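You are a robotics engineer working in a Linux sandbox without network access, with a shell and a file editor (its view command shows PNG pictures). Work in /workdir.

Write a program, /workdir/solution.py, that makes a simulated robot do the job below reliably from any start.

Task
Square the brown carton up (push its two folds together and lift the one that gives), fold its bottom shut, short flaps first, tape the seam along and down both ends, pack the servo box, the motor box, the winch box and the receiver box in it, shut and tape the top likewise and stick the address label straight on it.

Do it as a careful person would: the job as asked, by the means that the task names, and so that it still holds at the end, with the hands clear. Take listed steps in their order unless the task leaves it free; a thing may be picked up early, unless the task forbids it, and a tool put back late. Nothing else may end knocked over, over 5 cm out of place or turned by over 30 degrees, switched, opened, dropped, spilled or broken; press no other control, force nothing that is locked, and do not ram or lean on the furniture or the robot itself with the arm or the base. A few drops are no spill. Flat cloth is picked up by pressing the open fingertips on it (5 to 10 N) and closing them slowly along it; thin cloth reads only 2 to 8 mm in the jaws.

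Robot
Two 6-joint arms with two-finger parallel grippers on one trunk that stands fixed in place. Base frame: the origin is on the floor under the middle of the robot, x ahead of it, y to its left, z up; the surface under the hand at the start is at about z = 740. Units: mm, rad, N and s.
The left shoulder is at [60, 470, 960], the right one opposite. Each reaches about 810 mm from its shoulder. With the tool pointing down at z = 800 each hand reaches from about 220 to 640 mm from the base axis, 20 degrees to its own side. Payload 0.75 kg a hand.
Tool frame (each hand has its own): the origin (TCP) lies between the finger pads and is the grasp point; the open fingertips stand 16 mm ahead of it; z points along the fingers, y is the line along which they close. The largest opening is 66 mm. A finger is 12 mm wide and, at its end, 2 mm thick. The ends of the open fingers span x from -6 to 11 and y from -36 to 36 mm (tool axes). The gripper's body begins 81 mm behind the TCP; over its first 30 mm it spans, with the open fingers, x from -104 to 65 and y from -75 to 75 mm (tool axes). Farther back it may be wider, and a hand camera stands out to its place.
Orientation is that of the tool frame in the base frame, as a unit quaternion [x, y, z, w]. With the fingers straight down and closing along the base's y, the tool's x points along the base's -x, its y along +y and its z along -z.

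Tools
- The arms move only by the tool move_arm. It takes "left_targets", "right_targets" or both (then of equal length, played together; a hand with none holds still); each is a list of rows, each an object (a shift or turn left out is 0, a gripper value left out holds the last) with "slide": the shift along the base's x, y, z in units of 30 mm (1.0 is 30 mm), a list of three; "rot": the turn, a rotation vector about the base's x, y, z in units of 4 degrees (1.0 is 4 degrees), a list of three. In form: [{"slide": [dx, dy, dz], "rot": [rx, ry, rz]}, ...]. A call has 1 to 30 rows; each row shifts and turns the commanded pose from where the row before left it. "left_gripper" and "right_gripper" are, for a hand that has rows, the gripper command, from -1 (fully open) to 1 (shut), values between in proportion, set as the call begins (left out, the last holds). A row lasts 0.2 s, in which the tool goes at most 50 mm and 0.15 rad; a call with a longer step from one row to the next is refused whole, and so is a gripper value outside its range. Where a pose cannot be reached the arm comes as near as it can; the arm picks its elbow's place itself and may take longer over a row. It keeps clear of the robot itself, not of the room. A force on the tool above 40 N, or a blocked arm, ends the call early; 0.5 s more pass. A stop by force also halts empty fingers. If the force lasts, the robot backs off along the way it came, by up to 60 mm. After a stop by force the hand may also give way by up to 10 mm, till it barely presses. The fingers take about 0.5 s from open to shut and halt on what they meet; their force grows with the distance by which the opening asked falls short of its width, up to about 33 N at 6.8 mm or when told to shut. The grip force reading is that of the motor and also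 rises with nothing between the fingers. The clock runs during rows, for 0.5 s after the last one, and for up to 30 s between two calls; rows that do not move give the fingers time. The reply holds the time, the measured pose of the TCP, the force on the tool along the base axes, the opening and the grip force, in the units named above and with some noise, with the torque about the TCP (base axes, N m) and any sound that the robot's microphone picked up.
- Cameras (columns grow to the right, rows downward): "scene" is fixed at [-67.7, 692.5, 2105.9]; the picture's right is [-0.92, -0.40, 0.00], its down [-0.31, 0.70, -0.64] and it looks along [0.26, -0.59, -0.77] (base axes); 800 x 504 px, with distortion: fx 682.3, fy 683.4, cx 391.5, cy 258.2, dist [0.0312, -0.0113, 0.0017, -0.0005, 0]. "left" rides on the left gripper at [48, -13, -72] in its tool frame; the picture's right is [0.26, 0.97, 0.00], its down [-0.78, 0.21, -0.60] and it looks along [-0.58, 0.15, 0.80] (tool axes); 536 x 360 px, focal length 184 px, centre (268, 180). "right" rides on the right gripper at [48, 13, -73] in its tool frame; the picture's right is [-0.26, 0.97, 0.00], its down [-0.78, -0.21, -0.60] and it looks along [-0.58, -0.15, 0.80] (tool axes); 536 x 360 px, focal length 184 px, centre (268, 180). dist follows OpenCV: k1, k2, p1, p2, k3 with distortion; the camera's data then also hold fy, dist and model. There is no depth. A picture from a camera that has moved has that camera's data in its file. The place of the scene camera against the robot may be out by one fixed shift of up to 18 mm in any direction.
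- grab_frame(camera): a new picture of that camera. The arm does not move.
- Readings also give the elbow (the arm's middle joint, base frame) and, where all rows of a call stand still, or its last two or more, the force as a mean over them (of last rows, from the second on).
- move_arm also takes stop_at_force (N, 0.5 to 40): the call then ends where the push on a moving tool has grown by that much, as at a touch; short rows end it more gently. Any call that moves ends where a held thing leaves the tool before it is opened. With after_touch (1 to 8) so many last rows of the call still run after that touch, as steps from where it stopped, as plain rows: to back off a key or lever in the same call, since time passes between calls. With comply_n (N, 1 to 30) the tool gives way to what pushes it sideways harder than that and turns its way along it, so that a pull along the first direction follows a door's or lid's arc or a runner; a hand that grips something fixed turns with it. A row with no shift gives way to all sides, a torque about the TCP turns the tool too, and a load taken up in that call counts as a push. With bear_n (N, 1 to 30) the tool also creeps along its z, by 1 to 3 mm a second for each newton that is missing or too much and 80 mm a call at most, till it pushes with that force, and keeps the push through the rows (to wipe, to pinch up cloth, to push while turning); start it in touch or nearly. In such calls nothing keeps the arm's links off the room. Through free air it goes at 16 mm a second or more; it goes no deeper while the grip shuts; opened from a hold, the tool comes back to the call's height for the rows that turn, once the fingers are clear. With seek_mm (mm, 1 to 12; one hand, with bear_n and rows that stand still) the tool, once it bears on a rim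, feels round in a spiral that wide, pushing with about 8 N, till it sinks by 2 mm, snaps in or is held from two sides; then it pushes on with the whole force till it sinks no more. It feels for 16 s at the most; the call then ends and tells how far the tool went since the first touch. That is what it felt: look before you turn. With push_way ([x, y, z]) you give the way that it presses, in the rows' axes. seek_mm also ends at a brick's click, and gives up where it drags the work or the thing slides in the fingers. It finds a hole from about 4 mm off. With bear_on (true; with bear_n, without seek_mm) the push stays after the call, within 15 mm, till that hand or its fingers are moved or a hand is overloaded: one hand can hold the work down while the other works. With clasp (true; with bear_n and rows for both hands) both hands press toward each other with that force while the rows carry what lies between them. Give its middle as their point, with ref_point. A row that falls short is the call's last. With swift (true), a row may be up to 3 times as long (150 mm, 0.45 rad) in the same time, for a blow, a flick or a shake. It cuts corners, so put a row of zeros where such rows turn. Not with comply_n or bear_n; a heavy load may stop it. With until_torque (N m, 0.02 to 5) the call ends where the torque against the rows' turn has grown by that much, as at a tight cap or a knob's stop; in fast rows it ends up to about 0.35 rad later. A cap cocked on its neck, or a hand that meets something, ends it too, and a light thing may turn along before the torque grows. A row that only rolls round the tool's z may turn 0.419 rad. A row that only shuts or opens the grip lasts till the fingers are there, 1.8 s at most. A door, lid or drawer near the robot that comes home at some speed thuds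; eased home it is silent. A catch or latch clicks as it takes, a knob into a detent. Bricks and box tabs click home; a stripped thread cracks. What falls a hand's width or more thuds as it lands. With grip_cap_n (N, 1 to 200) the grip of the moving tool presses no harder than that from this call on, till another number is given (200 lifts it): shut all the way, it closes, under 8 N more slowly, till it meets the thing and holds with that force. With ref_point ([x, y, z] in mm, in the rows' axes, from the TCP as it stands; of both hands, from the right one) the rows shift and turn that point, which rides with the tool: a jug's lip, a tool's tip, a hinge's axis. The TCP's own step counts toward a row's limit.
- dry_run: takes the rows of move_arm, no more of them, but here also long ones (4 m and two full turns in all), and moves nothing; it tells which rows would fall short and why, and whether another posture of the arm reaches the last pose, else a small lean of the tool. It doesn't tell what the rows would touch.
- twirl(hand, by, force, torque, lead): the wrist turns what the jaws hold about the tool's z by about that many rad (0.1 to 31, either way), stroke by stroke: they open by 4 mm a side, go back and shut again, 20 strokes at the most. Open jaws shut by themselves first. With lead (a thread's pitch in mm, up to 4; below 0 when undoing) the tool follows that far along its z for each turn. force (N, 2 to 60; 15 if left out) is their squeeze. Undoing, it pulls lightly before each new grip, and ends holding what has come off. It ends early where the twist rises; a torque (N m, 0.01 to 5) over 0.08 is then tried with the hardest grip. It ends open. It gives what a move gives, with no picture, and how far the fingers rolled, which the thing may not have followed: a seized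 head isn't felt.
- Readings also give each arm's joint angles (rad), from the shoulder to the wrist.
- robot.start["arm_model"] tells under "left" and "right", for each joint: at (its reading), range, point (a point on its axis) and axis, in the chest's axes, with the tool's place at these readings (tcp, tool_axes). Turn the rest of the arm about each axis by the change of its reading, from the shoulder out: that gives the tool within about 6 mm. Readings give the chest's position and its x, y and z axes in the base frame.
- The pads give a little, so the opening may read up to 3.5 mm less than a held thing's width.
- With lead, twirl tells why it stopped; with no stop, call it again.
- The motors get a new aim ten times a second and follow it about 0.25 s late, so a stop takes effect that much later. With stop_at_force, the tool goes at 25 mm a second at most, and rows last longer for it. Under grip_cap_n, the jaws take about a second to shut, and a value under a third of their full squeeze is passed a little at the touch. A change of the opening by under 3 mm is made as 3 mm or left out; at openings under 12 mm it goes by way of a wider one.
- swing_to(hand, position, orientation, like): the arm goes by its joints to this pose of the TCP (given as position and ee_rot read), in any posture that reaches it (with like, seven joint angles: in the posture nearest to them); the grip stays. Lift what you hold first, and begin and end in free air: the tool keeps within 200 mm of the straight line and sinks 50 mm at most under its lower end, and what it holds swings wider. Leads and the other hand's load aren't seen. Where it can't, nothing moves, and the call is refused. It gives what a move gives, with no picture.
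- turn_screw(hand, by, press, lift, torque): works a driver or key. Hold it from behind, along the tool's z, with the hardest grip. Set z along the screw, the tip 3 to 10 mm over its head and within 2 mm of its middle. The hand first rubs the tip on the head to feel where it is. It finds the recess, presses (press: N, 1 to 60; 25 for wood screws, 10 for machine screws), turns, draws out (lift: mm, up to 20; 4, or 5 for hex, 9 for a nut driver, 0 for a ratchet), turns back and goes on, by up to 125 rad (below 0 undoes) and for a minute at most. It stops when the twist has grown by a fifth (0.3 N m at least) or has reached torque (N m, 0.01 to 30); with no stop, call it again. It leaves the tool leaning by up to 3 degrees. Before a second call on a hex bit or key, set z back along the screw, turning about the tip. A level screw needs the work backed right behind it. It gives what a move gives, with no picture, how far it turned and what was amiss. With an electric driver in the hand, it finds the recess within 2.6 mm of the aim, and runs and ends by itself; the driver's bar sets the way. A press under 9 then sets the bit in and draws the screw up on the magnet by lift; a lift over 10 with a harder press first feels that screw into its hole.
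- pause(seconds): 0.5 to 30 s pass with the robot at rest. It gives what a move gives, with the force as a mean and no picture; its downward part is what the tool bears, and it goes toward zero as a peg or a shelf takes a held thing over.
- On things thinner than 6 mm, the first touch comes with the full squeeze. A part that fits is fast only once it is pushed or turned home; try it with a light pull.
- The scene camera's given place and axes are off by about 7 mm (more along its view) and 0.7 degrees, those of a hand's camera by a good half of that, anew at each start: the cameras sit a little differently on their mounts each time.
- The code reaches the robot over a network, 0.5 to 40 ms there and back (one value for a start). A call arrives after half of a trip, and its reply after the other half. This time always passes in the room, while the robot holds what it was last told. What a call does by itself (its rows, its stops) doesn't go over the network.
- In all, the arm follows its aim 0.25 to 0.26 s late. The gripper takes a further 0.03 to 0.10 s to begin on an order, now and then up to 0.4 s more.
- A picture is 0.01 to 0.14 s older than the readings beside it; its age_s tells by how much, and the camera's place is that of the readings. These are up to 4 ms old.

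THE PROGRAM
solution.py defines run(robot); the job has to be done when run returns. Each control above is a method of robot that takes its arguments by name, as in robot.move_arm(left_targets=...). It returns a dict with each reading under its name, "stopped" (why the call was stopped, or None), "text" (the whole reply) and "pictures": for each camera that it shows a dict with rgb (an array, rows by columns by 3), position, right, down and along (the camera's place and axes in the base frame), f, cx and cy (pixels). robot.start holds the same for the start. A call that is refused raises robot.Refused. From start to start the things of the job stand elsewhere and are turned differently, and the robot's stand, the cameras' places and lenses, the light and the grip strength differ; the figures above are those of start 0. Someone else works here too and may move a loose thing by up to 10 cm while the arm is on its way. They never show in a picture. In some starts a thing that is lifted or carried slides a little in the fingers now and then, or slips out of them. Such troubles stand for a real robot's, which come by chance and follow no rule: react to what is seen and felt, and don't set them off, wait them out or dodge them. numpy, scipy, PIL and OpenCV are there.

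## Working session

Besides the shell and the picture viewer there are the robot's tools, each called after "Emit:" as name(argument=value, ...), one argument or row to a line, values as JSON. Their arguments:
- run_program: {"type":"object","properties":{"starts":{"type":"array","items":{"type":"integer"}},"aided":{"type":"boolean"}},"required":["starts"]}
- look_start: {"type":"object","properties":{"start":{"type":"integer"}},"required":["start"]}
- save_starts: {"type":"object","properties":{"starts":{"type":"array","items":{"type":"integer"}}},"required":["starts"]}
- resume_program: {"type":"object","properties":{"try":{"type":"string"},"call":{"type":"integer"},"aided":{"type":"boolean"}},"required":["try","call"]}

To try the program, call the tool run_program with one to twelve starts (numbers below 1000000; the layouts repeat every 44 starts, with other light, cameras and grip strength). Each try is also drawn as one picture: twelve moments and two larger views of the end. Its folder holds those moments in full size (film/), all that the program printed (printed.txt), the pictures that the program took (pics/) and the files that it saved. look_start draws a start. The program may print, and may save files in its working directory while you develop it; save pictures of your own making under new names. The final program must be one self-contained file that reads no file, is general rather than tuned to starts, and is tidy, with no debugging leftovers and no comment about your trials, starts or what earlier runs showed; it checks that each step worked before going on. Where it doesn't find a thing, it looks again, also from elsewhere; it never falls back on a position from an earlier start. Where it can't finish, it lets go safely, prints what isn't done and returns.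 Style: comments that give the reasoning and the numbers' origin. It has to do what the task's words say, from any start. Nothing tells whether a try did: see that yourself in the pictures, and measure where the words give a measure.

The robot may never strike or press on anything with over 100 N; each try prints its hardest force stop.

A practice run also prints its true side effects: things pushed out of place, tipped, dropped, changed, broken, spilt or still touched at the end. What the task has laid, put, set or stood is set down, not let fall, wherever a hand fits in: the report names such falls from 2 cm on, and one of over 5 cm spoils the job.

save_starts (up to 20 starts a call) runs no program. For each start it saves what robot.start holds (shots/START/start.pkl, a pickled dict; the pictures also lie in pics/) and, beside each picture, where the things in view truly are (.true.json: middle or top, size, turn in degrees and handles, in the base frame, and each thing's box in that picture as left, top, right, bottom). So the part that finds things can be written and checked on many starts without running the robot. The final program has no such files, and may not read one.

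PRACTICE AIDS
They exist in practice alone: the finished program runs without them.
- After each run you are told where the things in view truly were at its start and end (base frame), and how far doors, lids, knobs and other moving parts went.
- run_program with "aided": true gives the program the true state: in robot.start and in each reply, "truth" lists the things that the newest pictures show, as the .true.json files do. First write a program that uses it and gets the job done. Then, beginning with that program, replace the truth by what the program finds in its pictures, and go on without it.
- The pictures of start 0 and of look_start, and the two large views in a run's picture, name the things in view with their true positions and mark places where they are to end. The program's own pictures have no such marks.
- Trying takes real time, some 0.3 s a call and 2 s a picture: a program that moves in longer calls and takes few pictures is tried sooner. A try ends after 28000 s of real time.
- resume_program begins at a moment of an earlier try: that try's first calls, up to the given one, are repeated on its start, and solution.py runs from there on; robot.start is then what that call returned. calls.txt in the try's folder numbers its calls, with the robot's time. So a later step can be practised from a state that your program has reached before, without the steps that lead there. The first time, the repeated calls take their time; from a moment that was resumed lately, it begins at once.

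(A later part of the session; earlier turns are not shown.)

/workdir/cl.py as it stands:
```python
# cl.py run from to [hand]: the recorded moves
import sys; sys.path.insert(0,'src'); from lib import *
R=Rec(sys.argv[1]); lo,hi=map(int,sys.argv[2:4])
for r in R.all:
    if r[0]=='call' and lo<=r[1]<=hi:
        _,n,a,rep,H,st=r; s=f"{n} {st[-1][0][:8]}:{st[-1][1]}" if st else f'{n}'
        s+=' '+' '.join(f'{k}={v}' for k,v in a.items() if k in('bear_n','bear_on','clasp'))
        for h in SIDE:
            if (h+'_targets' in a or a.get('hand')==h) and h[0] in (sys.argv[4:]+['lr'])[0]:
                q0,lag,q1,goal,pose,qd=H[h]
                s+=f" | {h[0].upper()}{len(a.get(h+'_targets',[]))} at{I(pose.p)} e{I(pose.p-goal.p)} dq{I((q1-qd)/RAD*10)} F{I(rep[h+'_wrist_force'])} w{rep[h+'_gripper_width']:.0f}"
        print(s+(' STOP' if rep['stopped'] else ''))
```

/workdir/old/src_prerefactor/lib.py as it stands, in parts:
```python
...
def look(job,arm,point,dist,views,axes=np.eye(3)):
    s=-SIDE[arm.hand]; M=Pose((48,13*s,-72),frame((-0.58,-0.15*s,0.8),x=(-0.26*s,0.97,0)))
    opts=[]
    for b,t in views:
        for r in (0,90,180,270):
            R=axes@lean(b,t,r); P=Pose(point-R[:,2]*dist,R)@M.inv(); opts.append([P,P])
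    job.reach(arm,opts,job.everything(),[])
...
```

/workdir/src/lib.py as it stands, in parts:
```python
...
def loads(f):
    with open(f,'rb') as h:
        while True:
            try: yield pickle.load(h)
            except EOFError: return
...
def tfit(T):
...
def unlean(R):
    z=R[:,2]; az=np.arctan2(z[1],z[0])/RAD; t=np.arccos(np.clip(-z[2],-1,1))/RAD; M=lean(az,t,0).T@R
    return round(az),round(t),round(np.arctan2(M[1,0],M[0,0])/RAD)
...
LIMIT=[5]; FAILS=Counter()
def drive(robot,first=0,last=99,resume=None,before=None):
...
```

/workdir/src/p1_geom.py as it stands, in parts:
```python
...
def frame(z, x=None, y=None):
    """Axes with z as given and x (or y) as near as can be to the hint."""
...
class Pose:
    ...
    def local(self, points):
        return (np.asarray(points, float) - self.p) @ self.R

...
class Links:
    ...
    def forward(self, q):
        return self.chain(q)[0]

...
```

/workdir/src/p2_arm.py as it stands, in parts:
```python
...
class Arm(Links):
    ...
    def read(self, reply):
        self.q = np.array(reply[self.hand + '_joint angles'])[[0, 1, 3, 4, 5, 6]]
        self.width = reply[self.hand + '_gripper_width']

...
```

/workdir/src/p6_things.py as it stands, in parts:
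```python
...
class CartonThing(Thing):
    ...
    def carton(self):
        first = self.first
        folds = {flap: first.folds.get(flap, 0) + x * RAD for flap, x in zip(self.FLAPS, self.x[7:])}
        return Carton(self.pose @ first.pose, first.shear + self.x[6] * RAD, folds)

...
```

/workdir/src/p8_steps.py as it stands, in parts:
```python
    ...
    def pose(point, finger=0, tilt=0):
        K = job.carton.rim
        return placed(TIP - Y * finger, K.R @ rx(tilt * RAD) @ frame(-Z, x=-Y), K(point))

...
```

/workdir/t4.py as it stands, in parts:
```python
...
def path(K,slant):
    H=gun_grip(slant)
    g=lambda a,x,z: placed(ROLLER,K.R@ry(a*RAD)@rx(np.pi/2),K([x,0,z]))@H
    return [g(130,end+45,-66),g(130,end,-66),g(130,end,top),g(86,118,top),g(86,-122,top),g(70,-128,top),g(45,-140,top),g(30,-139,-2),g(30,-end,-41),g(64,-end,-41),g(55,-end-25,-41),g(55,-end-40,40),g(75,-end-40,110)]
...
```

```bash
cd /workdir && cat src/lib.py src/dv.py; head -30 src/p1_geom.py
```

```text
# development loader and harness: all parts in one namespace
import glob as _g, os as _o, pickle, time, sys, re as _re, copy as _copy, traceback
SRC=_o.environ.get('SRC','/workdir/src')
for _f in sorted(_g.glob(SRC+'/p[0-9]*.py')):
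    exec(compile(open(_f).read(), _f, 'exec'), globals())
np.set_printoptions(precision=1, suppress=True, linewidth=170)
def I(v): return str(np.round(v).astype(int).tolist()).replace(' ','')
def load(f): return pickle.load(open(f,'rb'))
def loads(f):
    with open(f,'rb') as h:
        while True:
            try: yield pickle.load(h)
            except EOFError: return
_print=print
TR={}; FRESH={}; LOG=[None]
def log(*a):
    if LOG[0]: print(*a,file=LOG[0],flush=True)
    else: print(*a,flush=True)
class Spy:
    """counts calls, keeps the truth, logs odd lines"""
    def __init__(s,robot,n=0): s.r=robot; s.n=n; s.start=robot.start; s.Refused=robot.Refused; s.t=0; s.see(robot.start)
    def see(s,r):
        new={t['name']:t for t in r.get('truth',[])}; FRESH.update(new); TR.update(new); s.t=r.get('time_s',s.t)
    def __getattr__(s,k):
        def f(**a):
            s.n+=1; s.args=a
            if k!='grab_frame' and s.looked: FRESH.clear()
            s.looked=k=='grab_frame'; r=getattr(s.r,k)(**a); s.see(r)
            if k!='grab_frame':
                for l in r.get('text','').split('\n'):
                    if l.startswith('stopped'): l=l[:95]+' L%s R%s'%(I(r['left_wrist_force']),I(r['right_wrist_force']))
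                    if l.strip() and not l.startswith(('left','right','chest','time_s','stops so far')): log(f'   >>{s.n}',l[:200])
            else:
                for p in r['pictures'].values(): p['call']=s.n
            return r
        return f
    looked=False
TNAME={'board':'goods board','feeder':'address label','label':'address label','loose label':'address label','tape gun':'red tape gun'}
def tfit(T):
    W={n.split()[2]:t for n,t in T.items() if n.endswith('wall')}
    th=[t['now'] if w!='back' else 180-t['now'] for w,t in W.items()]
    if not th: return None
    th=th[0]*RAD
    folds={(w,e):TR.get(f'brown carton {w} {e} flap',{'now':0})['now']*RAD for w in WALLS for e in ('top','bottom')}
    pl=Carton(Pose(),th,folds).plates(); A=[];B=[]
    for n,t in T.items():
        k=n.split()[2:]
        if n=='brown carton': key='front'
        elif n.endswith('wall'): key=k[0]
        elif n.endswith('flap'): key=(k[0],k[1])
        else: continue
        p,l,h=pl[key]; A.append(p([h/2,0,0])); B.append(t['centre'])
    A=np.array(A);B=np.array(B,float)
    if th<10*RAD and 'brown carton' in TR: return Carton(tpose(TR['brown carton'],740),th,folds)
    if len(A)<4: return None
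    R=Rot.align_vectors(B-B.mean(0),A-A.mean(0))[0].as_matrix()
    return Carton(Pose(B.mean(0)-R@A.mean(0),R),th,folds)
def tpose(t,z=None):
    c=np.array(t['centre'],float)
    if z is not None: c[2]=z
    return Pose(c,rz((t['yaw']+90*('gun' not in t['name']))*RAD))
def cs(c): return f"{(c.up or 'l')[0]}{I(c.middle)} y{c.yaw/RAD:.0f} W{c.shear/RAD:.0f} "+' '.join(f'{k[0][0]}{k[1][0]}{v/RAD:.0f}' for k,v in c.folds.items() if abs(v)>4*RAD and not(c.up and k[1]!=c.up and v>1.3))
def state(job,name):
    if name=='carton':
        c=job.carton; t=tfit(FRESH); s=cs(c)
        if t:
            s+=f' | err{I(c.middle-t.middle-job.gauge)} y{-c.swing_to(t.yaw)/RAD:.0f} W{(c.shear-t.shear)/RAD:.0f} '+' '.join(f'{k[0][0]}{k[1][0]}={v/RAD:.0f}' for k,v in t.folds.items() if abs(v-c.folds.get(k,0))>7*RAD and f'brown carton {k[0]} {k[1]} flap' in FRESH)
            if t.up!=c.up or max(np.abs(t.pose.R[2]))<.998: s+=' TILT'+str(t.pose.R[2].round(2))
        return s
    p=job.pose(name); s=f'{I(p.p)} y{p.yaw/RAD:.0f}'; t=FRESH.get(TNAME.get(name,name))
    if name in job.held: h=job.held[name][1]; s+=f' held{I(h.p)}'+(I(turn_of(h.R@gun_grip(0).R)/RAD) if 'gun' in name else '')
    if t: s+=f" | err{I(p.p-t['centre']-job.gauge)} y{((p.yaw-tpose(t).yaw)/RAD+90)%180-90:.0f}"
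    return s
def unlean(R):
    z=R[:,2]; az=np.arctan2(z[1],z[0])/RAD; t=np.arccos(np.clip(-z[2],-1,1))/RAD; M=lean(az,t,0).T@R
    return round(az),round(t),round(np.arctan2(M[1,0],M[0,0])/RAD)
def frozen(job):
    b=job.body; r,rep=b.robot,b.reply; b.robot=b.reply=None; d=pickle.dumps(job); b.robot,b.reply=r,rep; return d
REC=[None]; PEEK=set(); PEEK_CAMS=['scene']; PEEK_ROWS=[30]
def record(*a):
    if REC[0]: pickle.dump(a,REC[0]); REC[0].flush()
def wrap(owner,name,make):
    if owner: setattr(owner,name,make(getattr(owner,name)))
    else: globals()[name]=make(globals()[name])
Job.gauge=np.zeros(3)
def instrument():
    def view(f):
        def g(eyes,name,pic,arms):
            v=f(eyes,name,pic,arms); v.call=pic.get('call'); v.name=name
            record('shot',v.call,name,dict(pic,rgb=cv2.imencode('.png',pic['rgb'])[1]),arms,dict(FRESH)); return v
        return g
    wrap(Eyes,'view',view)
    def seeing(tag):
        def make(f):
            def g(job,name,views,*a):
                record(tag,job.body.robot.n,name,[v.call for v in views],a,frozen(job),dict(FRESH)); t=time.process_time(); m=f(job,name,views,*a)
                log(f"  {job.body.robot.n} {tag} {name.split()[-1 if 'gun' in name else 0]} {''.join(v.name[0] for v in views)} {m.shown:.0f}/{m.part*100:.0f}%/{m.doubt:.1f}{'' if m.sure else '!'}",state(job,name),*[f'{time.process_time()-t:.0f}s']*(tag=='hunt')); return m
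            return g
        return make
    wrap(Job,'track',seeing('track')); wrap(Job,'hunt',seeing('hunt'))
    def enter(f):
        def g(job,p):
            if p.room<6 or min(map(p.arm.slack,p.path))<15: log('    ',p.arm.hand,'room',round(p.room),unlean(p.path[0].R),'slack',round(min(map(p.arm.slack,p.path))),'q5',round(p.posture[4],1))
            return f(job,p)
        return g
    wrap(Job,'enter',enter)
    def take(f):
        def g(b,reply):
            pre=[(a.q.copy(),a.lag.copy()) for a in b.arms] if hasattr(b.left,'q') else None; f(b,reply); r=b.robot
            if pre and hasattr(r,'args'):
                record('call',r.n,r.args,{k:v for k,v in reply.items() if k not in('pictures','truth')},{a.hand:(*p,a.q.copy(),a.goal,a.pose,a.follow(a.goal,a.joints)-a.offset) for a,p in zip(b.arms,pre)},[(x.name,x.lineno) for x in traceback.extract_stack() if 'p8_' in x.filename])
                if PEEK and any(x.name in PEEK for x in traceback.extract_stack()) and not any(x.name in('travel','look') for x in traceback.extract_stack()):
                    n=r.n; FRESH.clear()
                    for c in PEEK_CAMS: b.job.eyes.view(*b.job.eyes.shoot(c))
                    t=tfit(FRESH)
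                    if t: log(f'     peek {n}',cs(t),'TILT'+str(t.pose.R[2].round(2)) if max(np.abs(t.pose.R[2]))<.999 else '')
        return g
    wrap(Body,'take',take)
    def step(n):
        def make(f):
            def g(job,*a):
                r=job.body.robot; log(f'{r.n} t{r.t:.0f} {n}',*[x if isinstance(x,(str,int)) else I(x) if isinstance(x,np.ndarray) else '' for x in a]); record('ck',r.n,n,frozen(job),dict(TR))
                globals()['ROWS']=PEEK_ROWS[0] if n in PEEK else 30
                try: return f(job,*a)
                except Trouble as e:
                    if not hasattr(e,'told'): e.told=1; log(f'  !!{r.n} {n}:',repr(e),'line',[x.lineno for x in traceback.extract_tb(e.__traceback__) if 'p8_' in x.filename])
                    raise
            return g
        return make
    for n in 'crack_carton open_carton tip_up square_up draw_square crease_short shift_carton fold_shorts fold_first_long fold_second_long hold_seam take_gun run_tape put_gun_back put_box_back tape_holds slide_shut lay_down pack_box take_label stick_label press_on return_gun'.split(): wrap(None,n,step(n))
def rundir(run): return (_g.glob(f'/workdir/runs/{run}')+_g.glob(f'/workdir/runs/{run.replace("/","_start")}')+_g.glob(f'/workdir/runs/{run}_*'))[0]
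class Rec:
    '''a run's records, for work offline'''
    def __init__(s,run):
        s.all=list(loads(rundir(run)+'/rec.pkl')); s.shots={r[1]:r for r in s.all if r[0]=='shot'}; s.seen=[r for r in s.all if r[0] in('track','hunt')]
    def shot(s,n):
        _,_,name,pic,arms,_=s.shots[n]; return name,dict(pic,rgb=cv2.imdecode(pic['rgb'],1)),arms
    def at(s,n,k=0):
        '''job, name, views of the k-th track/hunt record at call n'''
        r=[r for r in s.seen if r[1]==n][k]; job=pickle.loads(r[5]); FRESH.clear(); FRESH.update(r[6])
        for m,x in s.shots.items():
            if m<=n: TR.update(x[5])
        return job,r[2],s.views(job,r[3])
    def views(s,job,calls):
        vs=[job.eyes.view(*s.shot(c)) for c in calls]
        for v,c in zip(vs,calls): v.call=c; v.name=s.shots[c][2]
        return vs
def restore(robot,run,n):
    ck=[r for r in loads(rundir(run)+'/rec.pkl') if r[0]=='ck' and r[1]==n][0]
    job=pickle.loads(ck[3]); TR.update(ck[4]); job.body.robot=Spy(robot,n); return job
class Abort(Exception): pass
LIMIT=[5]; FAILS=Counter()
def drive(robot,first=0,last=99,resume=None,before=None):
    globals()['print']=lambda *a,**k:_print(*a,**{'file':LOG[0],**k})
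    LOG[0]=open('log.txt','w'); REC[0]=open('rec.pkl','wb'); instrument(); t0=time.time()
    def fh(f):
        def g(job):
            FAILS['all']+=1
            if FAILS['all']>=LIMIT[0]: raise Abort('too many troubles')
            f(job)
        return g
    wrap(None,'free_hands',fh)
    try:
        job=restore(robot,*resume) if resume else Job(Spy(robot))
        job.body.job=job
        for a in job.body.arms: a.bearing=getattr(a,'bearing',False)
        if before: before(job)
        for k,(what,nxt) in list(enumerate(STAGES))[first:last]:
            record('ck',job.body.robot.n,what,frozen(job),dict(TR)); log(f'== {job.body.robot.n} stage {k} {what}'); pursue(job,nxt)
            if k==0:
                t=TR.get('brown carton')
                if t: job.gauge=(job.carton.pose.p-t['centre'])*(1,1,0)
                log('gauge',I(job.gauge),*[n.split()[0][:2]+state(job,n).replace(' ','') for n in job.places])
        LIMIT[0]=99; free_hands(job); job.body.hands({arm: OPEN for arm in job.body.arms}); end='DONE'
    except Exception as e:
        end='FAILED '+repr(e)[:80]; log(traceback.format_exc(limit=-4) if not isinstance(e,(Trouble,Abort)) else '')
    log(end,f'{(time.time()-t0)/60:.0f} min cpu {time.process_time():.0f}'); _print(end)
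exec(compile(open('/workdir/src/dv.py').read(),'dv','exec'),globals())
# drawing helpers for development
def draw(view,things,sought=None,scale=2,width=1.5,crop=None,tag=''):
    rgb=view.image@np.linalg.inv(CHANNELS).T; im=np.clip(rgb*120,0,255)[:,:,::-1].astype('u1').copy()
    im[view.clear==0]=im[view.clear==0]*0.8+vec(40,0,20)
    im=cv2.resize(im,None,fx=scale,fy=scale,interpolation=cv2.INTER_CUBIC)
    e=Edges(view,things,sought or things,5); miss,trust=e.match(np.zeros(len(e.at)),width)
    for a,t,pl in zip(e.at,trust,e.plain):
        c=((255,255,0) if pl else (0,255,0)) if t>.25 else ((255,0,255) if pl else (0,0,255))
        cv2.circle(im,tuple((((a+.5)*scale-.5)*16).astype(int)),14,c,-1,cv2.LINE_AA,4)
    if crop:
        m=(np.median(e.at,0) if len(e.at) else view.centre)*scale; H,W=im.shape[:2]
        x=int(np.clip(m[0]-crop[0]/2,0,max(0,W-crop[0]))); y=int(np.clip(m[1]-crop[1]/2,0,max(0,H-crop[1]))); im=im[y:y+crop[1],x:x+crop[0]].copy()
    cv2.putText(im,str(tag),(4,14),0,.5,(0,255,255)); return im
def sheet(ims,cols,out='v/a.png'):
    H=max(m.shape[0] for m in ims);W=max(m.shape[1] for m in ims); O=np.zeros(((len(ims)+cols-1)//cols*H,cols*W,3),'u1')
    for i,m in enumerate(ims): O[i//cols*H:i//cols*H+m.shape[0],i%cols*W:i%cols*W+m.shape[1]]=m
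    cv2.imwrite(out if out.startswith('/') else '/workdir/'+out,O)
def restore_at(robot,run,n):
    """the job as of the last track before call n, with the arms as they stand now"""
    rs=list(loads(rundir(run)+'/rec.pkl')); r=[r for r in rs if r[0] in('track','ck') and r[1]<=n][-1]; job=pickle.loads(r[5] if r[0]=='track' else r[3])
    for x in rs:
        if x[0]=='shot' and x[1]<=n: TR.update(x[5])
    job.body.robot=None; job.body.take(robot.start); job.body.robot=Spy(robot,n); job.body.job=job
    for a in job.body.arms: a.lag=np.zeros(6); a.goal=a.pose
    LOG[0]=open('log.txt','w'); REC[0]=open('rec.pkl','wb'); instrument(); return job
def true_roller(job,cams=('scene','left')):
    FRESH.clear()
    for c in cams: job.see(c)
    t=FRESH.get('red tape gun'); c=tfit(FRESH); G=job.carton.rim.inv()@job.pose('tape gun')
    s=f'believed {I(G(ROLLER))} {np.arctan2(-G.R[2,0],G.R[0,0])/RAD:.0f}'
    if t:
        K=c.rim if c else job.carton.rim.shifted(-job.gauge); m,h=K.local(t['centre']),K.local(t['handles'][0]); d=m-h; a=np.arctan2(-d[2],d[0])+np.arctan2(17.6,94)
        x=vec(np.cos(a),0,-np.sin(a)); y=vec(np.sin(a),0,np.cos(a)); s+=f' true {I(m+141.5*x-50.5*y)} {a/RAD:.0f} side {d[1]:.0f} tilt {t["tilt"]}'+(f' carton {I(job.carton.rim.local(K.p+job.gauge))} {-job.carton.swing_to(c.yaw)/RAD:.0f}' if c else '')
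    log(job.body.robot.n,s)
from collections import Counter, namedtuple
from copy import copy
from functools import lru_cache, partial
from itertools import product

import numpy as np
import cv2
from scipy.spatial import ConvexHull
from scipy.spatial.transform import Rotation as Rot

# ---------------------------------------------------------------- geometry

TABLE = 740.0
X, Y, Z = np.eye(3)
RAD = np.pi / 180


def vec(*a):
    return np.array(a, float)


def unit(v):
    v = np.asarray(v, float)
    return v / np.linalg.norm(v)


def rx(a):
    c, s = np.cos(a), np.sin(a)
    return np.array([[1, 0, 0], [0, c, -s], [0, s, c]])
```

```bash
cd /workdir && cat > build.sh <<'E'
#!/bin/bash
# concatenates the parts into one self-contained file
cd /workdir; out=${1:-solution.py}
cat src/head.txt src/p[0-9]*.py > $out
python -c "import ast,sys; ast.parse(open('$out').read())" && wc -l $out
E
cat > src/head.txt <<'E'
"""Squares a flat carton up, shuts and tapes its bottom, packs it, shuts and tapes its top, and labels it.

The hands first survey the table, which also calibrates their joints and cameras. From then on each
step is chosen from what the cameras show, planned clear of the other things, and checked by a new
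look. Units are mm, rad and N, in the robot's base frame.
"""
E
cat > dev.sh <<'E'
#!/bin/bash
cat > /workdir/solution.py <<F
import sys; sys.path.insert(0,'/workdir/src')
from lib import *
def run(robot):
    LIMIT[0]=${1:-5}; drive(robot)
F
E
chmod +x build.sh dev.sh; python lg.py 097/0 440 560 -a | cut -c1-210
```

```text
##### 097_start0
>>442 r 444 snap
457 put_gun_back
 460 gun slr 132/63%/2.1! [222,-173,1183] y-40 held[51,-17,-5][0,6,2] | err[1,-4,2] y3
     right room 0 (59, 59, -84) slack 192 q5 -1.6
 467 gun slr 137/68%/2.1! [418,-686,951] y-45 held[47,-17,-11][0,12,2] | err[0,3,0] y0
     right room 0 (66, 60, -80) slack 174 q5 -1.6
 478 gun slr 215/87%/1.4 [425,-650,769] y16 | err[-2,1,0] y0
 480 sl 130/42%/4.5! b[353,-272,876] y53 W91 fb87 lb84 bb84 rb84 | err[1,3,-79] y1 W0 T[-1. 0. 0.1]
 480 hunt sl 155/34%/3.0! b[353,-272,876] y53 W91 fb87 lb84 bb84 rb84 | err[1,3,-79] y1 W0 T[-1. 0. 0.1] 2s
 483 slr 287/59%/1.9! b[353,-272,876] y53 W91 fb87 lb84 bb84 rb84 | err[1,3,-81] y1 W0 T[-1. 0. 0.1]
 483 hunt slr 283/54%/1.1! b[353,-272,876] y53 W91 fb87 lb84 bb84 rb84 | err[1,3,-81] y1 W0 T[-1. 0. 0.1] 3s
 486 slrl 425/37%/1.7! b[353,-272,876] y53 W91 fb87 lb84 bb84 rb84 | err[-8,-38,-108] y38 W0 T[-0.3 -0.4 0.9]
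 486 hunt slrl 426/37%/1.1! b[353,-272,876] y53 W91 fb87 lb84 bb84 rb84 | err[-8,-38,-108] y38 W0 T[-0.3 -0.4 0.9] 3s
 488 slrlr 494/24%/1.9! b[353,-272,876] y53 W91 fb87 lb84 bb84 rb84 | err[-10,-41,-109] y37 W0 T[-0.3 -0.4 0.9]
 488 hunt slrlr 459/17%/2.7! b[353,-272,876] y53 W91 fb87 lb84 bb84 rb84 | err[-10,-41,-109] y37 W0 T[-0.3 -0.4 0.9] 4s
 488 slrlr 495/24%/1.9! b[353,-272,876] y53 W91 fb87 lb84 bb84 rb84 | err[-10,-41,-109] y37 W0 T[-0.3 -0.4 0.9]
 488 hunt slrlr 459/17%/2.7! b[353,-272,876] y53 W91 fb87 lb84 bb84 rb84 | err[-10,-41,-109] y37 W0 T[-0.3 -0.4 0.9] 4s
 490 slrlrr 664/25%/1.6! b[353,-272,876] y53 W91 fb87 lb84 bb84 rb84 | err[22,-27,-22] y13 W0 T[-1. 0.1 0.1]
 490 hunt slrlrr 618/25%/1.1! b[353,-272,876] y53 W91 fb87 lb84 bb84 rb84 | err[22,-27,-22] y13 W0 T[-1. 0.1 0.1] 11s
 490 slrlrr 664/25%/1.6! b[353,-272,876] y53 W91 fb87 lb84 bb84 rb84 | err[22,-27,-22] y13 W0 T[-1. 0.1 0.1]
 493 slrlrrl 695/18%/1.8! b[353,-272,876] y53 W91 fb87 lb84 bb84 rb84 | err[13,-39,-5] y11 W0
 493 hunt slrlrrl 701/15%/2.7! b[353,-272,876] y53 W91 fb87 lb84 bb84 rb84 | err[13,-39,-5] y11 W0 12s
 493 slrlrrl 697/19%/1.8! b[353,-272,876] y53 W91 fb87 lb84 bb84 rb84 | err[13,-39,-5] y11 W0
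Once more, as the carton is not to be seen.
 500 sr 125/78%/2.9 b[337,-237,876] y42 W90 fb89 lb84 bb83 rb83 | err[-3,-3,-5] y1 W0 bb=90
500 tape_holds
 502 l 75/83%/2.3 b[338,-235,876] y43 W89 fb89 lb84 bb83 rb83 | err[-1,-2,-5] y1 W-1
 504 r 121/72%/2.1! b[336,-233,876] y46 W87 fb88 lb84 bb84 rb83 | err[-4,0,-5] y4 W-3
 506 l 110/60%/2.2! b[336,-233,876] y46 W87 fb88 lb84 bb84 rb83 | err[-4,1,-5] y4 W-3
 508 r 130/57%/2.0! b[336,-233,876] y46 W87 fb88 lb84 bb84 rb83 | err[-4,1,-5] y4 W-3
 510 l 89/62%/2.3! b[340,-234,876] y44 W87 fb84 lb84 bb85 rb83 | err[0,0,-5] y2 W-3
 512 r 127/52%/2.2! b[340,-234,876] y44 W87 fb84 lb84 bb85 rb83 | err[0,0,-5] y2 W-3
512 slide_shut [352,-274]
 520 slr 354/80%/1.4 b[339,-236,876] y43 W90 fb85 lb84 bb83 rb83 | err[-1,-2,-5] y1 W0 rb=90
 528 slr 381/88%/1.2 b[349,-277,876] y50 W90 fb90 lb84 bb55 rb81 | err[-1,-3,-1] y0 W0 bb=90 rb=90
528 fold_first_long
 533 slr 303/90%/1.4 b[349,-278,876] y50 W90 fb89 lb84 bb58 rb81 | err[-1,-3,-1] y1 W0 bb=90 rb=90
  !!536 fold_first_long: Trouble('a flap is not in the jaws') line [358, 154]
Once more, as a flap is not in the jaws.
 543 sr 144/90%/2.2 b[349,-276,876] y50 W90 fb88 lb84 bb59 rb81 | err[-2,-1,-1] y0 W0 bb=90 rb=90
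543 fold_first_long
 551 slr 290/87%/1.3 b[347,-274,876] y50 W91 fb89 lb84 bb63 rb82 | err[-3,0,-1] y0 W1 bb=90 rb=90
  !!554 fold_first_long: Trouble('a flap is not in the jaws') line [358, 154]
Once more, as a flap is not in the jaws.
 560 sr 141/100%/2.1 b[349,-275,876] y50 W90 fb88 lb84 bb88 rb81 | err[-2,-1,-1] y0 W0 rb=90
560 tape_holds
```

```bash
cd /workdir && python lg.py 097/0 400 460 -a | cut -c1-210; python cl.py 097/0 440 458 l | cut -c1-230; ls runs/097_start0/pics | sed -n '/^4[5-9]/p' | tr '\n' ' '
```

```text
##### 097_start0
 401 gun slr 249/90%/1.3 [423,-652,769] y15 | err[-2,1,0] y0
 412 gun slr 114/71%/2.0! [425,-680,946] y-35 held[49,-18,-6][0,6,0] | err[-1,1,1] y-1
412 run_tape
 417 sl 263/98%/1.4 b[353,-272,876] y53 W91 fb87 lb84 bb84 rb84 | err[-2,0,-1] y1 W0
 417 gun sl 54/57%/3.4! [598,-462,936] y142 held[49,-18,-6][0,6,0] | err[0,-1,1] y2
>>420 rr 424 r 426 rrr 435 rrr 442 r 444 snap
457 put_gun_back
 460 gun slr 132/63%/2.1! [222,-173,1183] y-40 held[51,-17,-5][0,6,2] | err[1,-4,2] y3
     right room 0 (59, 59, -84) slack 192 q5 -1.6
440 free:540 
441 free:540 
442 roll:534 bear_n=3
443 roll:534 bear_n=3
444 roll:534 bear_n=3
445 roll:534 bear_n=3
446 roll:534 bear_n=3
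447 free:540 
448 free:540 
449 free:540 
450 run_tape:563 
451 run_tape:563 
452 run_tape:563 
453 run_tape:564  | L3 at[334,-174,936] e[1,2,-34] dq[-2,11,51,82,-41,-101] F[9,-13,5] w0
454 run_tape:564  | L2 at[332,-171,942] e[-1,5,-28] dq[-1,10,23,2,-5,-18] F[-2,5,-4] w0
455 run_tape:564  | L1 at[330,-177,961] e[-2,-1,-9] dq[2,8,-5,-12,4,16] F[0,1,-6] w0
456 run_tape:564  | L1 at[331,-177,967] e[-1,0,-3] dq[0,3,0,4,3,-2] F[12,-19,-4] w0
457 run_tape:565  | L3 at[331,-176,1006] e[0,1,3] dq[1,-6,6,-1,-5,-3] F[1,-1,-8] w0
486_scene.json 486_scene.png 487_left.json 487_left.png 488_right.json 488_right.png 493_scene.json 493_scene.png 494_left.json 494_left.png 495_right.json 495_right.png 
```

```bash
cd /workdir && cat vw.py && python vw.py 097/0:460 097/0:483 raw
```

```text
# vw.py run:call[:k] ... [raw] : the views of a track record with the fitted model
import sys; sys.path.insert(0,'src'); from lib import *
ims=[]; raw='raw' in sys.argv; cams=[a[1:] for a in sys.argv if a[0]=='+']
for a in [a for a in sys.argv[1:] if ':' in a]:
    run,n,*k=a.split(':'); R=Rec(run); job,name,views=R.at(int(n),int(k[0]) if k else 0)
    m=job.track(name,views,8,True); thing=job.guess(name,8); things=job.things(name)+[thing]
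    for v in views:
        if cams and v.name[0] not in cams[0]: continue
        if raw:
            im=R.shot(v.call)[1]['rgb'][:,:,::-1].copy()
            if v.name=='scene':
                c=v.pixels(job.pose(name).p).astype(int); x=int(np.clip(c[0]-134,0,532)); y=int(np.clip(c[1]-90,0,324)); im=cv2.resize(im[y:y+180,x:x+268],None,fx=2,fy=2,interpolation=cv2.INTER_CUBIC)
            cv2.putText(im,f'{run} {v.call} {v.name}',(4,14),0,.5,(0,255,255)); ims.append(im)
        else: ims.append(draw(v,things,[thing],2 if v.name=='scene' else 1,crop=(536,360),tag=f'{run} {v.call} {v.name} {m.part:.2f}'))
sheet(ims,3 if len(ims)!=4 else 2)
```

View /workdir/v/a.png

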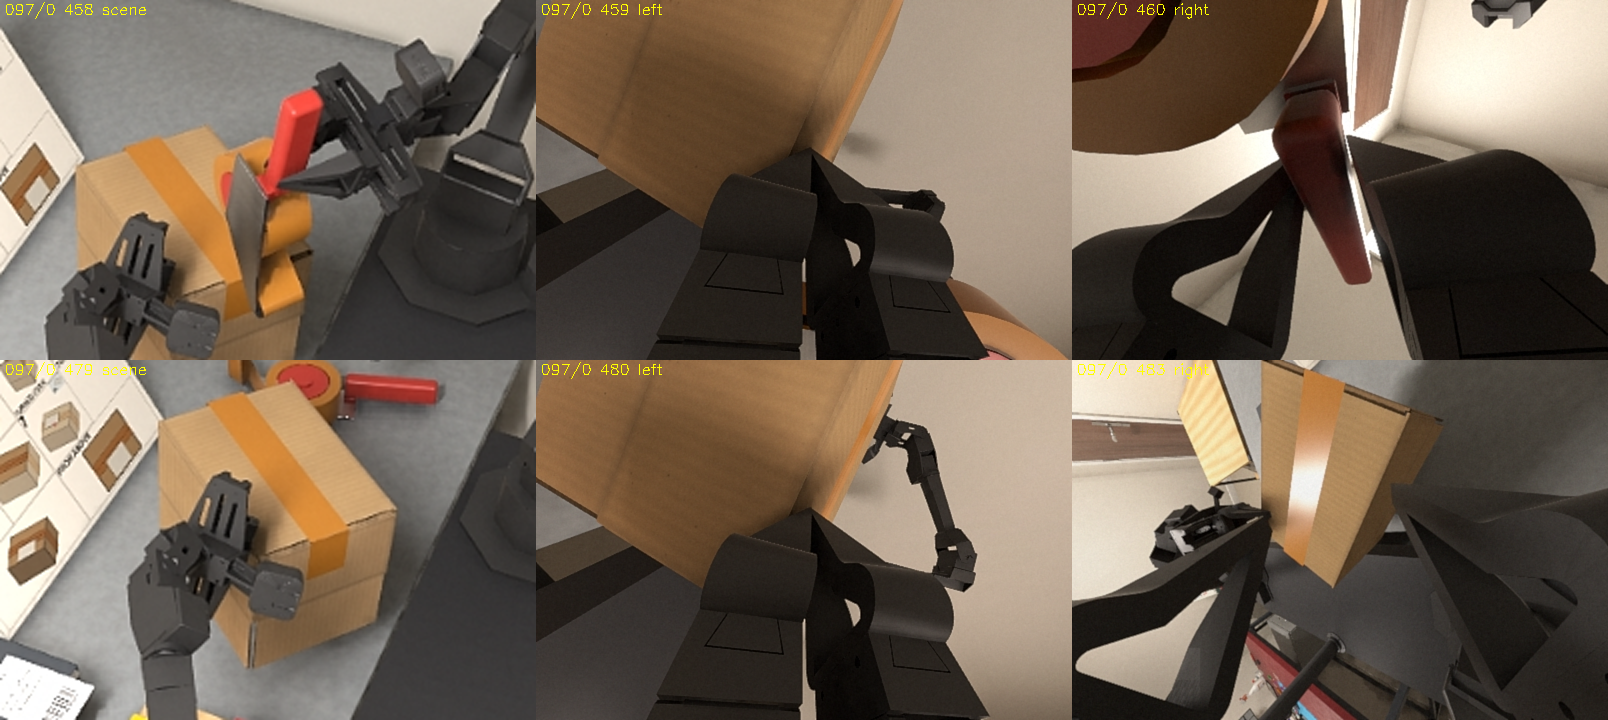

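```bash
cd /workdir && python cl.py 097/0 426 440 l | cut -c1-230; python cl.py 097/0 457 478 l | cut -c1-200; python - <<'E'
import sys; sys.path.insert(0,'src'); from lib import *
R=Rec('097/0')
for n in sorted(R.shots):
    if 412<n<490:
        FRESH.clear(); FRESH.update(R.shots[n][5]); t=tfit(FRESH)
        if t: print(n,R.shots[n][2],cs(t),t.pose.R[2].round(2))
E
```

```text
426 roll:534 bear_n=5
427 run_tape:554  | L3 at[278,-216,937] e[-1,0,-35] dq[0,17,45,-126,-62,129] F[1,-8,-1] w60
428 run_tape:554  | L2 at[278,-213,950] e[-1,3,-22] dq[1,10,10,-5,3,9] F[1,-1,-6] w60
429 run_tape:554  | L1 at[281,-216,971] e[1,1,-1] dq[-1,1,-2,0,3,-1] F[0,-2,-5] w60
430 pin_down:570  | L3 at[281,-216,973] e[1,0,1] dq[-1,0,-2,0,3,0] F[0,-3,-6] w0
431 pin_down:573  | L13 at[335,-167,970] e[1,0,0] dq[-2,2,-3,5,4,-11] F[-11,16,-1] w0
432 pin_down:573  | L4 at[334,-166,938] e[-1,1,-4] dq[-2,1,7,11,1,-11] F[2,-2,3] w0
433 pin_down:573  | L1 at[335,-168,944] e[0,-1,2] dq[0,1,-3,1,0,3] F[-9,15,0] w0
434 pin_down:574 bear_n=20 bear_on=True | L12 at[332,-174,936] e[-2,-7,-6] dq[4,1,31,72,-46,-80] F[1,-2,18] w0
435 roll:534 bear_n=5
436 free:540 
437 free:540 
438 free:540 
439 free:540 
440 free:540 
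457 run_tape:565  | L3 at[331,-176,1006] e[0,1,3] dq[1,-6,6,-1,-5,-3] F[1,-1,-8] w0
461 put_gun_:492 
462 put_gun_:492 
463 put_gun_:492 
464 put_gun_:492 
468 put_gun_:492 
469 put_gun_:492 
470 put_gun_:493 
471 put_gun_:493 
472 put_gun_:494 
473 put_gun_:494 
474 put_gun_:495 
475 put_gun_:497 
416 scene b[352,-273,855] y52 W90  [-1.   0.1  0. ]
417 left b[352,-273,855] y52 W90  [-1.   0.1  0. ]
458 scene b[351,-275,924] y52 W90  [-1.   0.   0.1]
459 left b[351,-275,924] y52 W90  [-1.   0.   0.1]
460 right b[351,-275,924] y52 W90  [-1.   0.   0.1]
465 scene b[354,-277,929] y52 W90  [-1.   0.1  0.1]
466 left b[354,-277,929] y52 W90  [-1.   0.1  0.1]
467 right b[354,-278,935] y52 W90  [-1.   0.   0.1]
476 scene b[354,-279,941] y52 W90  [-1.   0.   0.1]
477 left b[354,-279,941] y52 W90  [-1.   0.   0.1]
478 right b[354,-279,941] y52 W90  [-1.   0.   0.1]
479 scene b[354,-279,941] y52 W90  [-1.   0.   0.1]
480 left b[354,-279,941] y52 W90  [-1.   0.   0.1]
483 right b[350,-276,941] y52 W90  [-1.   0.   0.1]
486 left l[374,-234,979] y15 W90  [-0.3 -0.4  0.9]
488 right l[375,-231,980] y15 W90  [-0.3 -0.4  0.9]
```

```bash
cd /workdir && cat > t11.py <<'E'
# t11.py runs : left fingertip in the rim frame during pin_down and after
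import sys; sys.path.insert(0,'src'); from lib import *
for run in sys.argv[1:]:
    R=Rec(run); job=None
    for r in R.all:
        if r[0]=='track' and r[2]=='carton': j=r[5]
        if r[0]=='call' and r[2].get('bear_on') and r[5][-1][0] in('pin_down',):
            job=pickle.loads(j); P=r[4]['left'][4]; K=job.carton.rim
            nxt=[x for x in R.all if x[0]=='call' and x[1]>r[1]]
            tips=[]
            for x in nxt[:25]:
                if 'left_targets' in x[2]: break
                tips.append(K.local(job.left.forward(np.array(x[3]['left_joint angles'])[[0,1,3,4,5,6]]+job.left.offset)(TIP)))
            print(run,r[1],r[5][-2][0],unlean(K.R.T@P.R),'tip',I(K.local(P(TIP))),'later',I(tips[-1]) if tips else '','min z',round(min(t[2] for t in tips),1) if tips else '',I(r[3]['left_wrist_force']))
E
python t11.py 097/0 097/3 097/11 097/14
```

```text
097/0 324 run_tape (-58, 60, -177) tip [-61,56,5] later [-59,55,5] min z 4.2 [3,-4,16]
097/0 434 run_tape (-59, 59, 92) tip [-67,56,2] later [-65,53,1] min z 0.7 [1,-2,18]
097/0 600 lay_down (1, 57, 1) tip [-80,-57,7] later [-77,-56,8] min z 6.6 [2,-3,18]
097/0 621 lay_down (24, 56, 180) tip [-75,17,-7] later [-74,20,-8] min z -7.8 [-2,0,20]
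097/3 256 run_tape (-58, 48, 2) tip [-42,57,8] later [-42,56,8] min z 6.2 [3,-3,24]
097/3 338 lay_down (-21, 43, 4) tip [-81,-58,7] later [-81,-58,7] min z 6.4 [3,0,23]
097/3 355 lay_down (-19, 44, 6) tip [-78,18,-5] later [-76,20,-5] min z -4.8 [8,-1,21]
097/3 764 run_tape (-57, 49, -177) tip [-39,58,3] later [-35,56,3] min z 1.9 [-2,3,22]
097/3 871 run_tape (-57, 49, -176) tip [-57,55,2] later [-52,54,2] min z 1.7 [-2,2,20]
097/11 292 run_tape (-57, 49, 4) tip [-63,56,5] later [-62,55,5] min z 5.1 [10,-9,21]
097/11 377 lay_down (-22, 43, 4) tip [-82,-55,5] later [-81,-56,6] min z 4.8 [6,0,23]
097/11 394 lay_down (1, 43, 2) tip [-78,6,-5] later [-76,7,-6] min z -6.5 [4,2,24]
097/11 783 run_tape (-57, 49, 5) tip [-56,58,3] later [-51,56,3] min z 2.2 [-2,2,16]
097/14 248 run_tape (-71, 48, 4) tip [-61,57,8] later [-62,57,7] min z 6.7 [8,-9,24]
097/14 354 run_tape (-58, 49, 2) tip [-61,60,8] later [-60,61,8] min z 7.3 [3,-4,22]
097/14 457 run_tape (-57, 49, 3) tip [-57,57,9] later [-57,55,8] min z 7.4 [4,-2,22]
097/14 545 lay_down (-23, 43, 3) tip [-77,-56,8] later [-78,-57,7] min z 7.2 [4,0,25]
097/14 557 lay_down (1, 44, 2) tip [-77,8,-5] later [-76,11,-4] min z -4.6 [1,3,22]
097/14 937 run_tape (-56, 49, 4) tip [-58,58,5] later [-55,55,5] min z 4.2 [-2,5,20]
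097/14 1037 run_tape (-57, 49, -177) tip [-59,59,3] later [-55,57,4] min z 1.8 [-5,8,22]
097/14 1139 run_tape (-55, 50, -175) tip [-54,58,3] later [-49,57,3] min z 2.2 [-2,4,18]
```

```bash
cd /workdir && python lg.py 097/0 640 760 -a | cut -c1-210; python cl.py 097/0 715 732 r | cut -c1-230
```

```text
##### 097_start0
 640 slr 226/94%/1.5 l[419,-289,827] y-12 W90 fb89 lb83 bb89 rb81 | err[-1,0,-1] y0 W0 rt=8 rb=90
 651 slr 273/95%/1.8 t[339,-422,794] y-96 W90 ft-7 rt7 | err[0,2,1] y0 W0 rb=90
== 651 stage 4
 653 servo sl 0/0%/12.0! [293,47,765] y-2 | err[-3,-5,0] y0
 653 hunt servo sl 0/0%/22.5! [293,47,765] y-2 | err[-3,-5,0] y0 1s
 656 servo slr 23/70%/4.3! [293,51,765] y-1 | err[-3,-1,0] y1
 656 hunt servo slr 10/10%/8.3! [293,51,765] y-1 | err[-3,-1,0] y1 2s
 659 servo slrl 49/86%/2.4 [292,53,765] y-1 | err[-3,0,0] y1
659 pack_box servo box
 664 servo slr 70/100%/1.8 [293,51,765] y-1 | err[-3,-1,0] y1
     right room 4 (-6, 22, 180) slack 304 q5 0.9
 675 slr 277/92%/1.8 t[340,-423,794] y-96 W90 ft-6 rt7 | err[1,1,1] y0 W0 rb=90
 677 servo sr 50/90%/3.4 [356,-424,968] y-96 held[-1,0,5] | err[-1,0,-2] y0
 685 servo slr 29/100%/2.9 [396,-430,763] y-96 | err[-1,-1,-1] y0
== 685 stage 5
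 688 motor slr 24/100%/3.2 [290,-49,769] y-1 | err[-2,-1,0] y1
688 pack_box motor box
 696 motor sl 63/98%/2.0 [290,-49,769] y-2 | err[-2,-1,0] y0
 704 motor sl 48/81%/3.3 [280,1,825] y0 held[3,0,5] | err[-3,-2,-1] y-0
 713 motor sl 43/86%/3.1 [281,-4,768] y1 | err[-2,-1,-1] y1
713 pack_box motor box
 723 motor slr 76/96%/1.8 [281,-3,768] y1 | err[-2,0,-1] y1
>>729 stopped in row 1 (right hand): the held thing left the tool L[0,-1,0] R[-6,-12,-2]
!!729 pack_box: Trouble('the right hand was stopped or lost its hold') line [804, 788]
Once more, as the right hand was stopped or lost its hold.
FAILED Abort('too many troubles') 19 min cpu 132
715 carry_bo:782  | R25 at[278,-5,828] e[-3,-1,-1] dq[3,-9,20,0,-12,4] F[-8,-22,1] w66
716 carry_bo:782  | R1 at[279,-3,827] e[-2,1,-2] dq[3,2,0,0,-1,3] F[-9,-23,2] w66
717 carry_bo:782  | R1 at[282,-3,832] e[2,1,3] dq[-1,4,-13,0,9,-3] F[-2,-7,-3] w66
718 carry_bo:782  | R1 at[282,-2,834] e[2,1,4] dq[-1,3,-15,1,10,-3] F[2,4,-1] w66
719 carry_bo:782  | R1 at[280,-3,827] e[0,1,-2] dq[1,3,-1,0,-3,-2] F[4,11,-2] w66
720 carry_bo:782  | R1 at[281,-4,827] e[0,0,-2] dq[0,3,-1,0,-2,-1] F[6,17,-3] w66
724 carry_bo:783  | R6 at[280,-6,768] e[-1,-2,-6] dq[0,4,6,0,-4,1] F[-8,-18,3] w66
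725 carry_bo:783  | R1 at[280,-5,771] e[-1,-1,-4] dq[0,5,-2,0,2,2] F[-1,-1,-6] w66
726 carry_bo:783  | R1 at[281,-2,776] e[0,1,1] dq[0,0,-2,0,1,-2] F[9,25,-5] w66
727 carry_bo:784  | R3 at[281,-3,775] e[0,0,1] dq[0,-2,1,-1,-1,-2] F[7,16,0] w43
728 carry_bo:788  | R6 at[281,-4,826] e[0,-1,-3] dq[0,5,-2,-1,1,-1] F[0,-1,-6] w45
729 carry_bo:788  | R1 at[281,-3,828] e[0,0,-1] dq[0,4,-5,-1,3,-1] F[-6,-12,-2] w38 STOP
```

```bash
cd /workdir && for s in 0 3 11 14; do python lg.py 097/$s -a | grep -A4 "run_tape$" | grep -E "run_tape|>>" | tr '\n' ' ' | sed 's/ \([0-9]* run_tape\)/\n\1/g'; echo; done; cat t10.py t9.py
```

```text
302 run_tape >>311 r 316 r 318 rrr 325 rrr 333 r 335 snap
412 run_tape >>420 rr 424 r 426 rrr 435 rrr 442 r 444 snap 
235 run_tape >>242 rr 247 r 249 rrr 257 rrr 263 r 265 snap
736 run_tape >>743 rsnaprr 744 r 749 rrr 765 rrr 775 snap
850 run_tape >>857 r 862 rr 872 snapr 880 r 882 snap 
269 run_tape >>277 r 283 r 285 rrr 293 rrr 301 r 302 snap
758 run_tape >>766 r 767 r 773 rrr 784 rrr 792 r 793 snaprsnap 
227 run_tape >>235 r 240 r 241 rrrr 249 rr 260 snap
334 run_tape >>343 r 347 r 348 rrr 355 rrr 364 snap
436 run_tape >>445 r 449 r 450 rrr 458 rrr 468 snap
912 run_tape >>919 r 926 rrr 938 rrr 946 snap
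1018 run_tape >>1026 r 1031 rrrr 1038 rrr 1047 snap
1115 run_tape >>1122 r 1127 r 1129 rrr 1140 rrr 1149 snap 
# roller path in the rim frame for calls a..b, by the joints and the last held estimate
import sys; sys.path.insert(0,'src'); from lib import *
for spec in sys.argv[1:]:
    run,a,b=spec.split(':'); R=Rec(run); a,b=int(a),int(b)
    r=[r for r in R.seen if r[1]<a][-1]; job=pickle.loads(r[5]); K=job.carton.rim; h=job.held['tape gun'][1]; print(spec,'held',I(h.p),I(turn_of(h.R@gun_grip(0).R)/RAD))
    for r in R.all:
        if r[0]=='call' and a<=r[1]<=b and 'right_targets' in r[2]:
            _,n,arg,rep,H,st=r
            def d(P): G=K.inv()@P@h; return I(G(ROLLER)),round(np.arctan2(-G.R[2,0],G.R[0,0])/RAD)
            print(n,len(arg['right_targets']),arg.get('bear_n',''),'goal',*d(H['right'][3]),'got',*d(H['right'][4]),'F',I(K.R.T@rep['right_wrist_force']),'w%.1f'%rep['right_gripper_width'],'L',I(K.local(H['left'][4](TIP))),*[l for l in rep['text'].split('\n') if l.startswith(('heard','stopped'))])
# t9.py run a b: the tape looks, with spots (green shown, red clear but bare, grey hidden)
import sys; sys.path.insert(0,'src'); from lib import *
ims=[]
for spec in sys.argv[1:]:
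    run,a,b=spec.split(':'); R=Rec(run); total=False
    for r in R.seen:
        if int(a)<r[1]<=int(b) and r[2]=='carton' and len(r[3])==1:
            job,name,(v,)=R.at(r[1]); job.track('carton',[v],3)
            spots = [(side * (LONG + CARD) / 2, z) for side in (-1, 1) for z in (-12, -26, -40)] + [(x, CARD) for x in range(-110, 111, 20)]
            ok=tape_shows(job,v); total=total|ok; print(run,r[1],''.join('#' if o else '.' for o in ok))
            im=np.ascontiguousarray(R.shot(v.call)[1]['rgb'][:,:,::-1]); P=v.pixels(job.carton.rim([(x,0,z) for x,z in spots]))
            for p,o in zip(P,ok): cv2.circle(im,tuple(p.astype(int)),1,(0,255,0) if o else (255,0,0),-1)
            m=v.pixels(job.carton.rim([0,0,0])).astype(int); x=np.clip(m[0]-130,0,536-260); y=np.clip(m[1]-90,0,360-200); im=cv2.resize(im[y:y+200,x:x+260],None,fx=1.2,fy=1.2); cv2.putText(im,f'{run} {r[1]}',(4,14),0,.45,(0,255,255)); ims.append(im)
    print('   total',''.join('#' if o else '.' for o in total))
sheet(ims,5)
```

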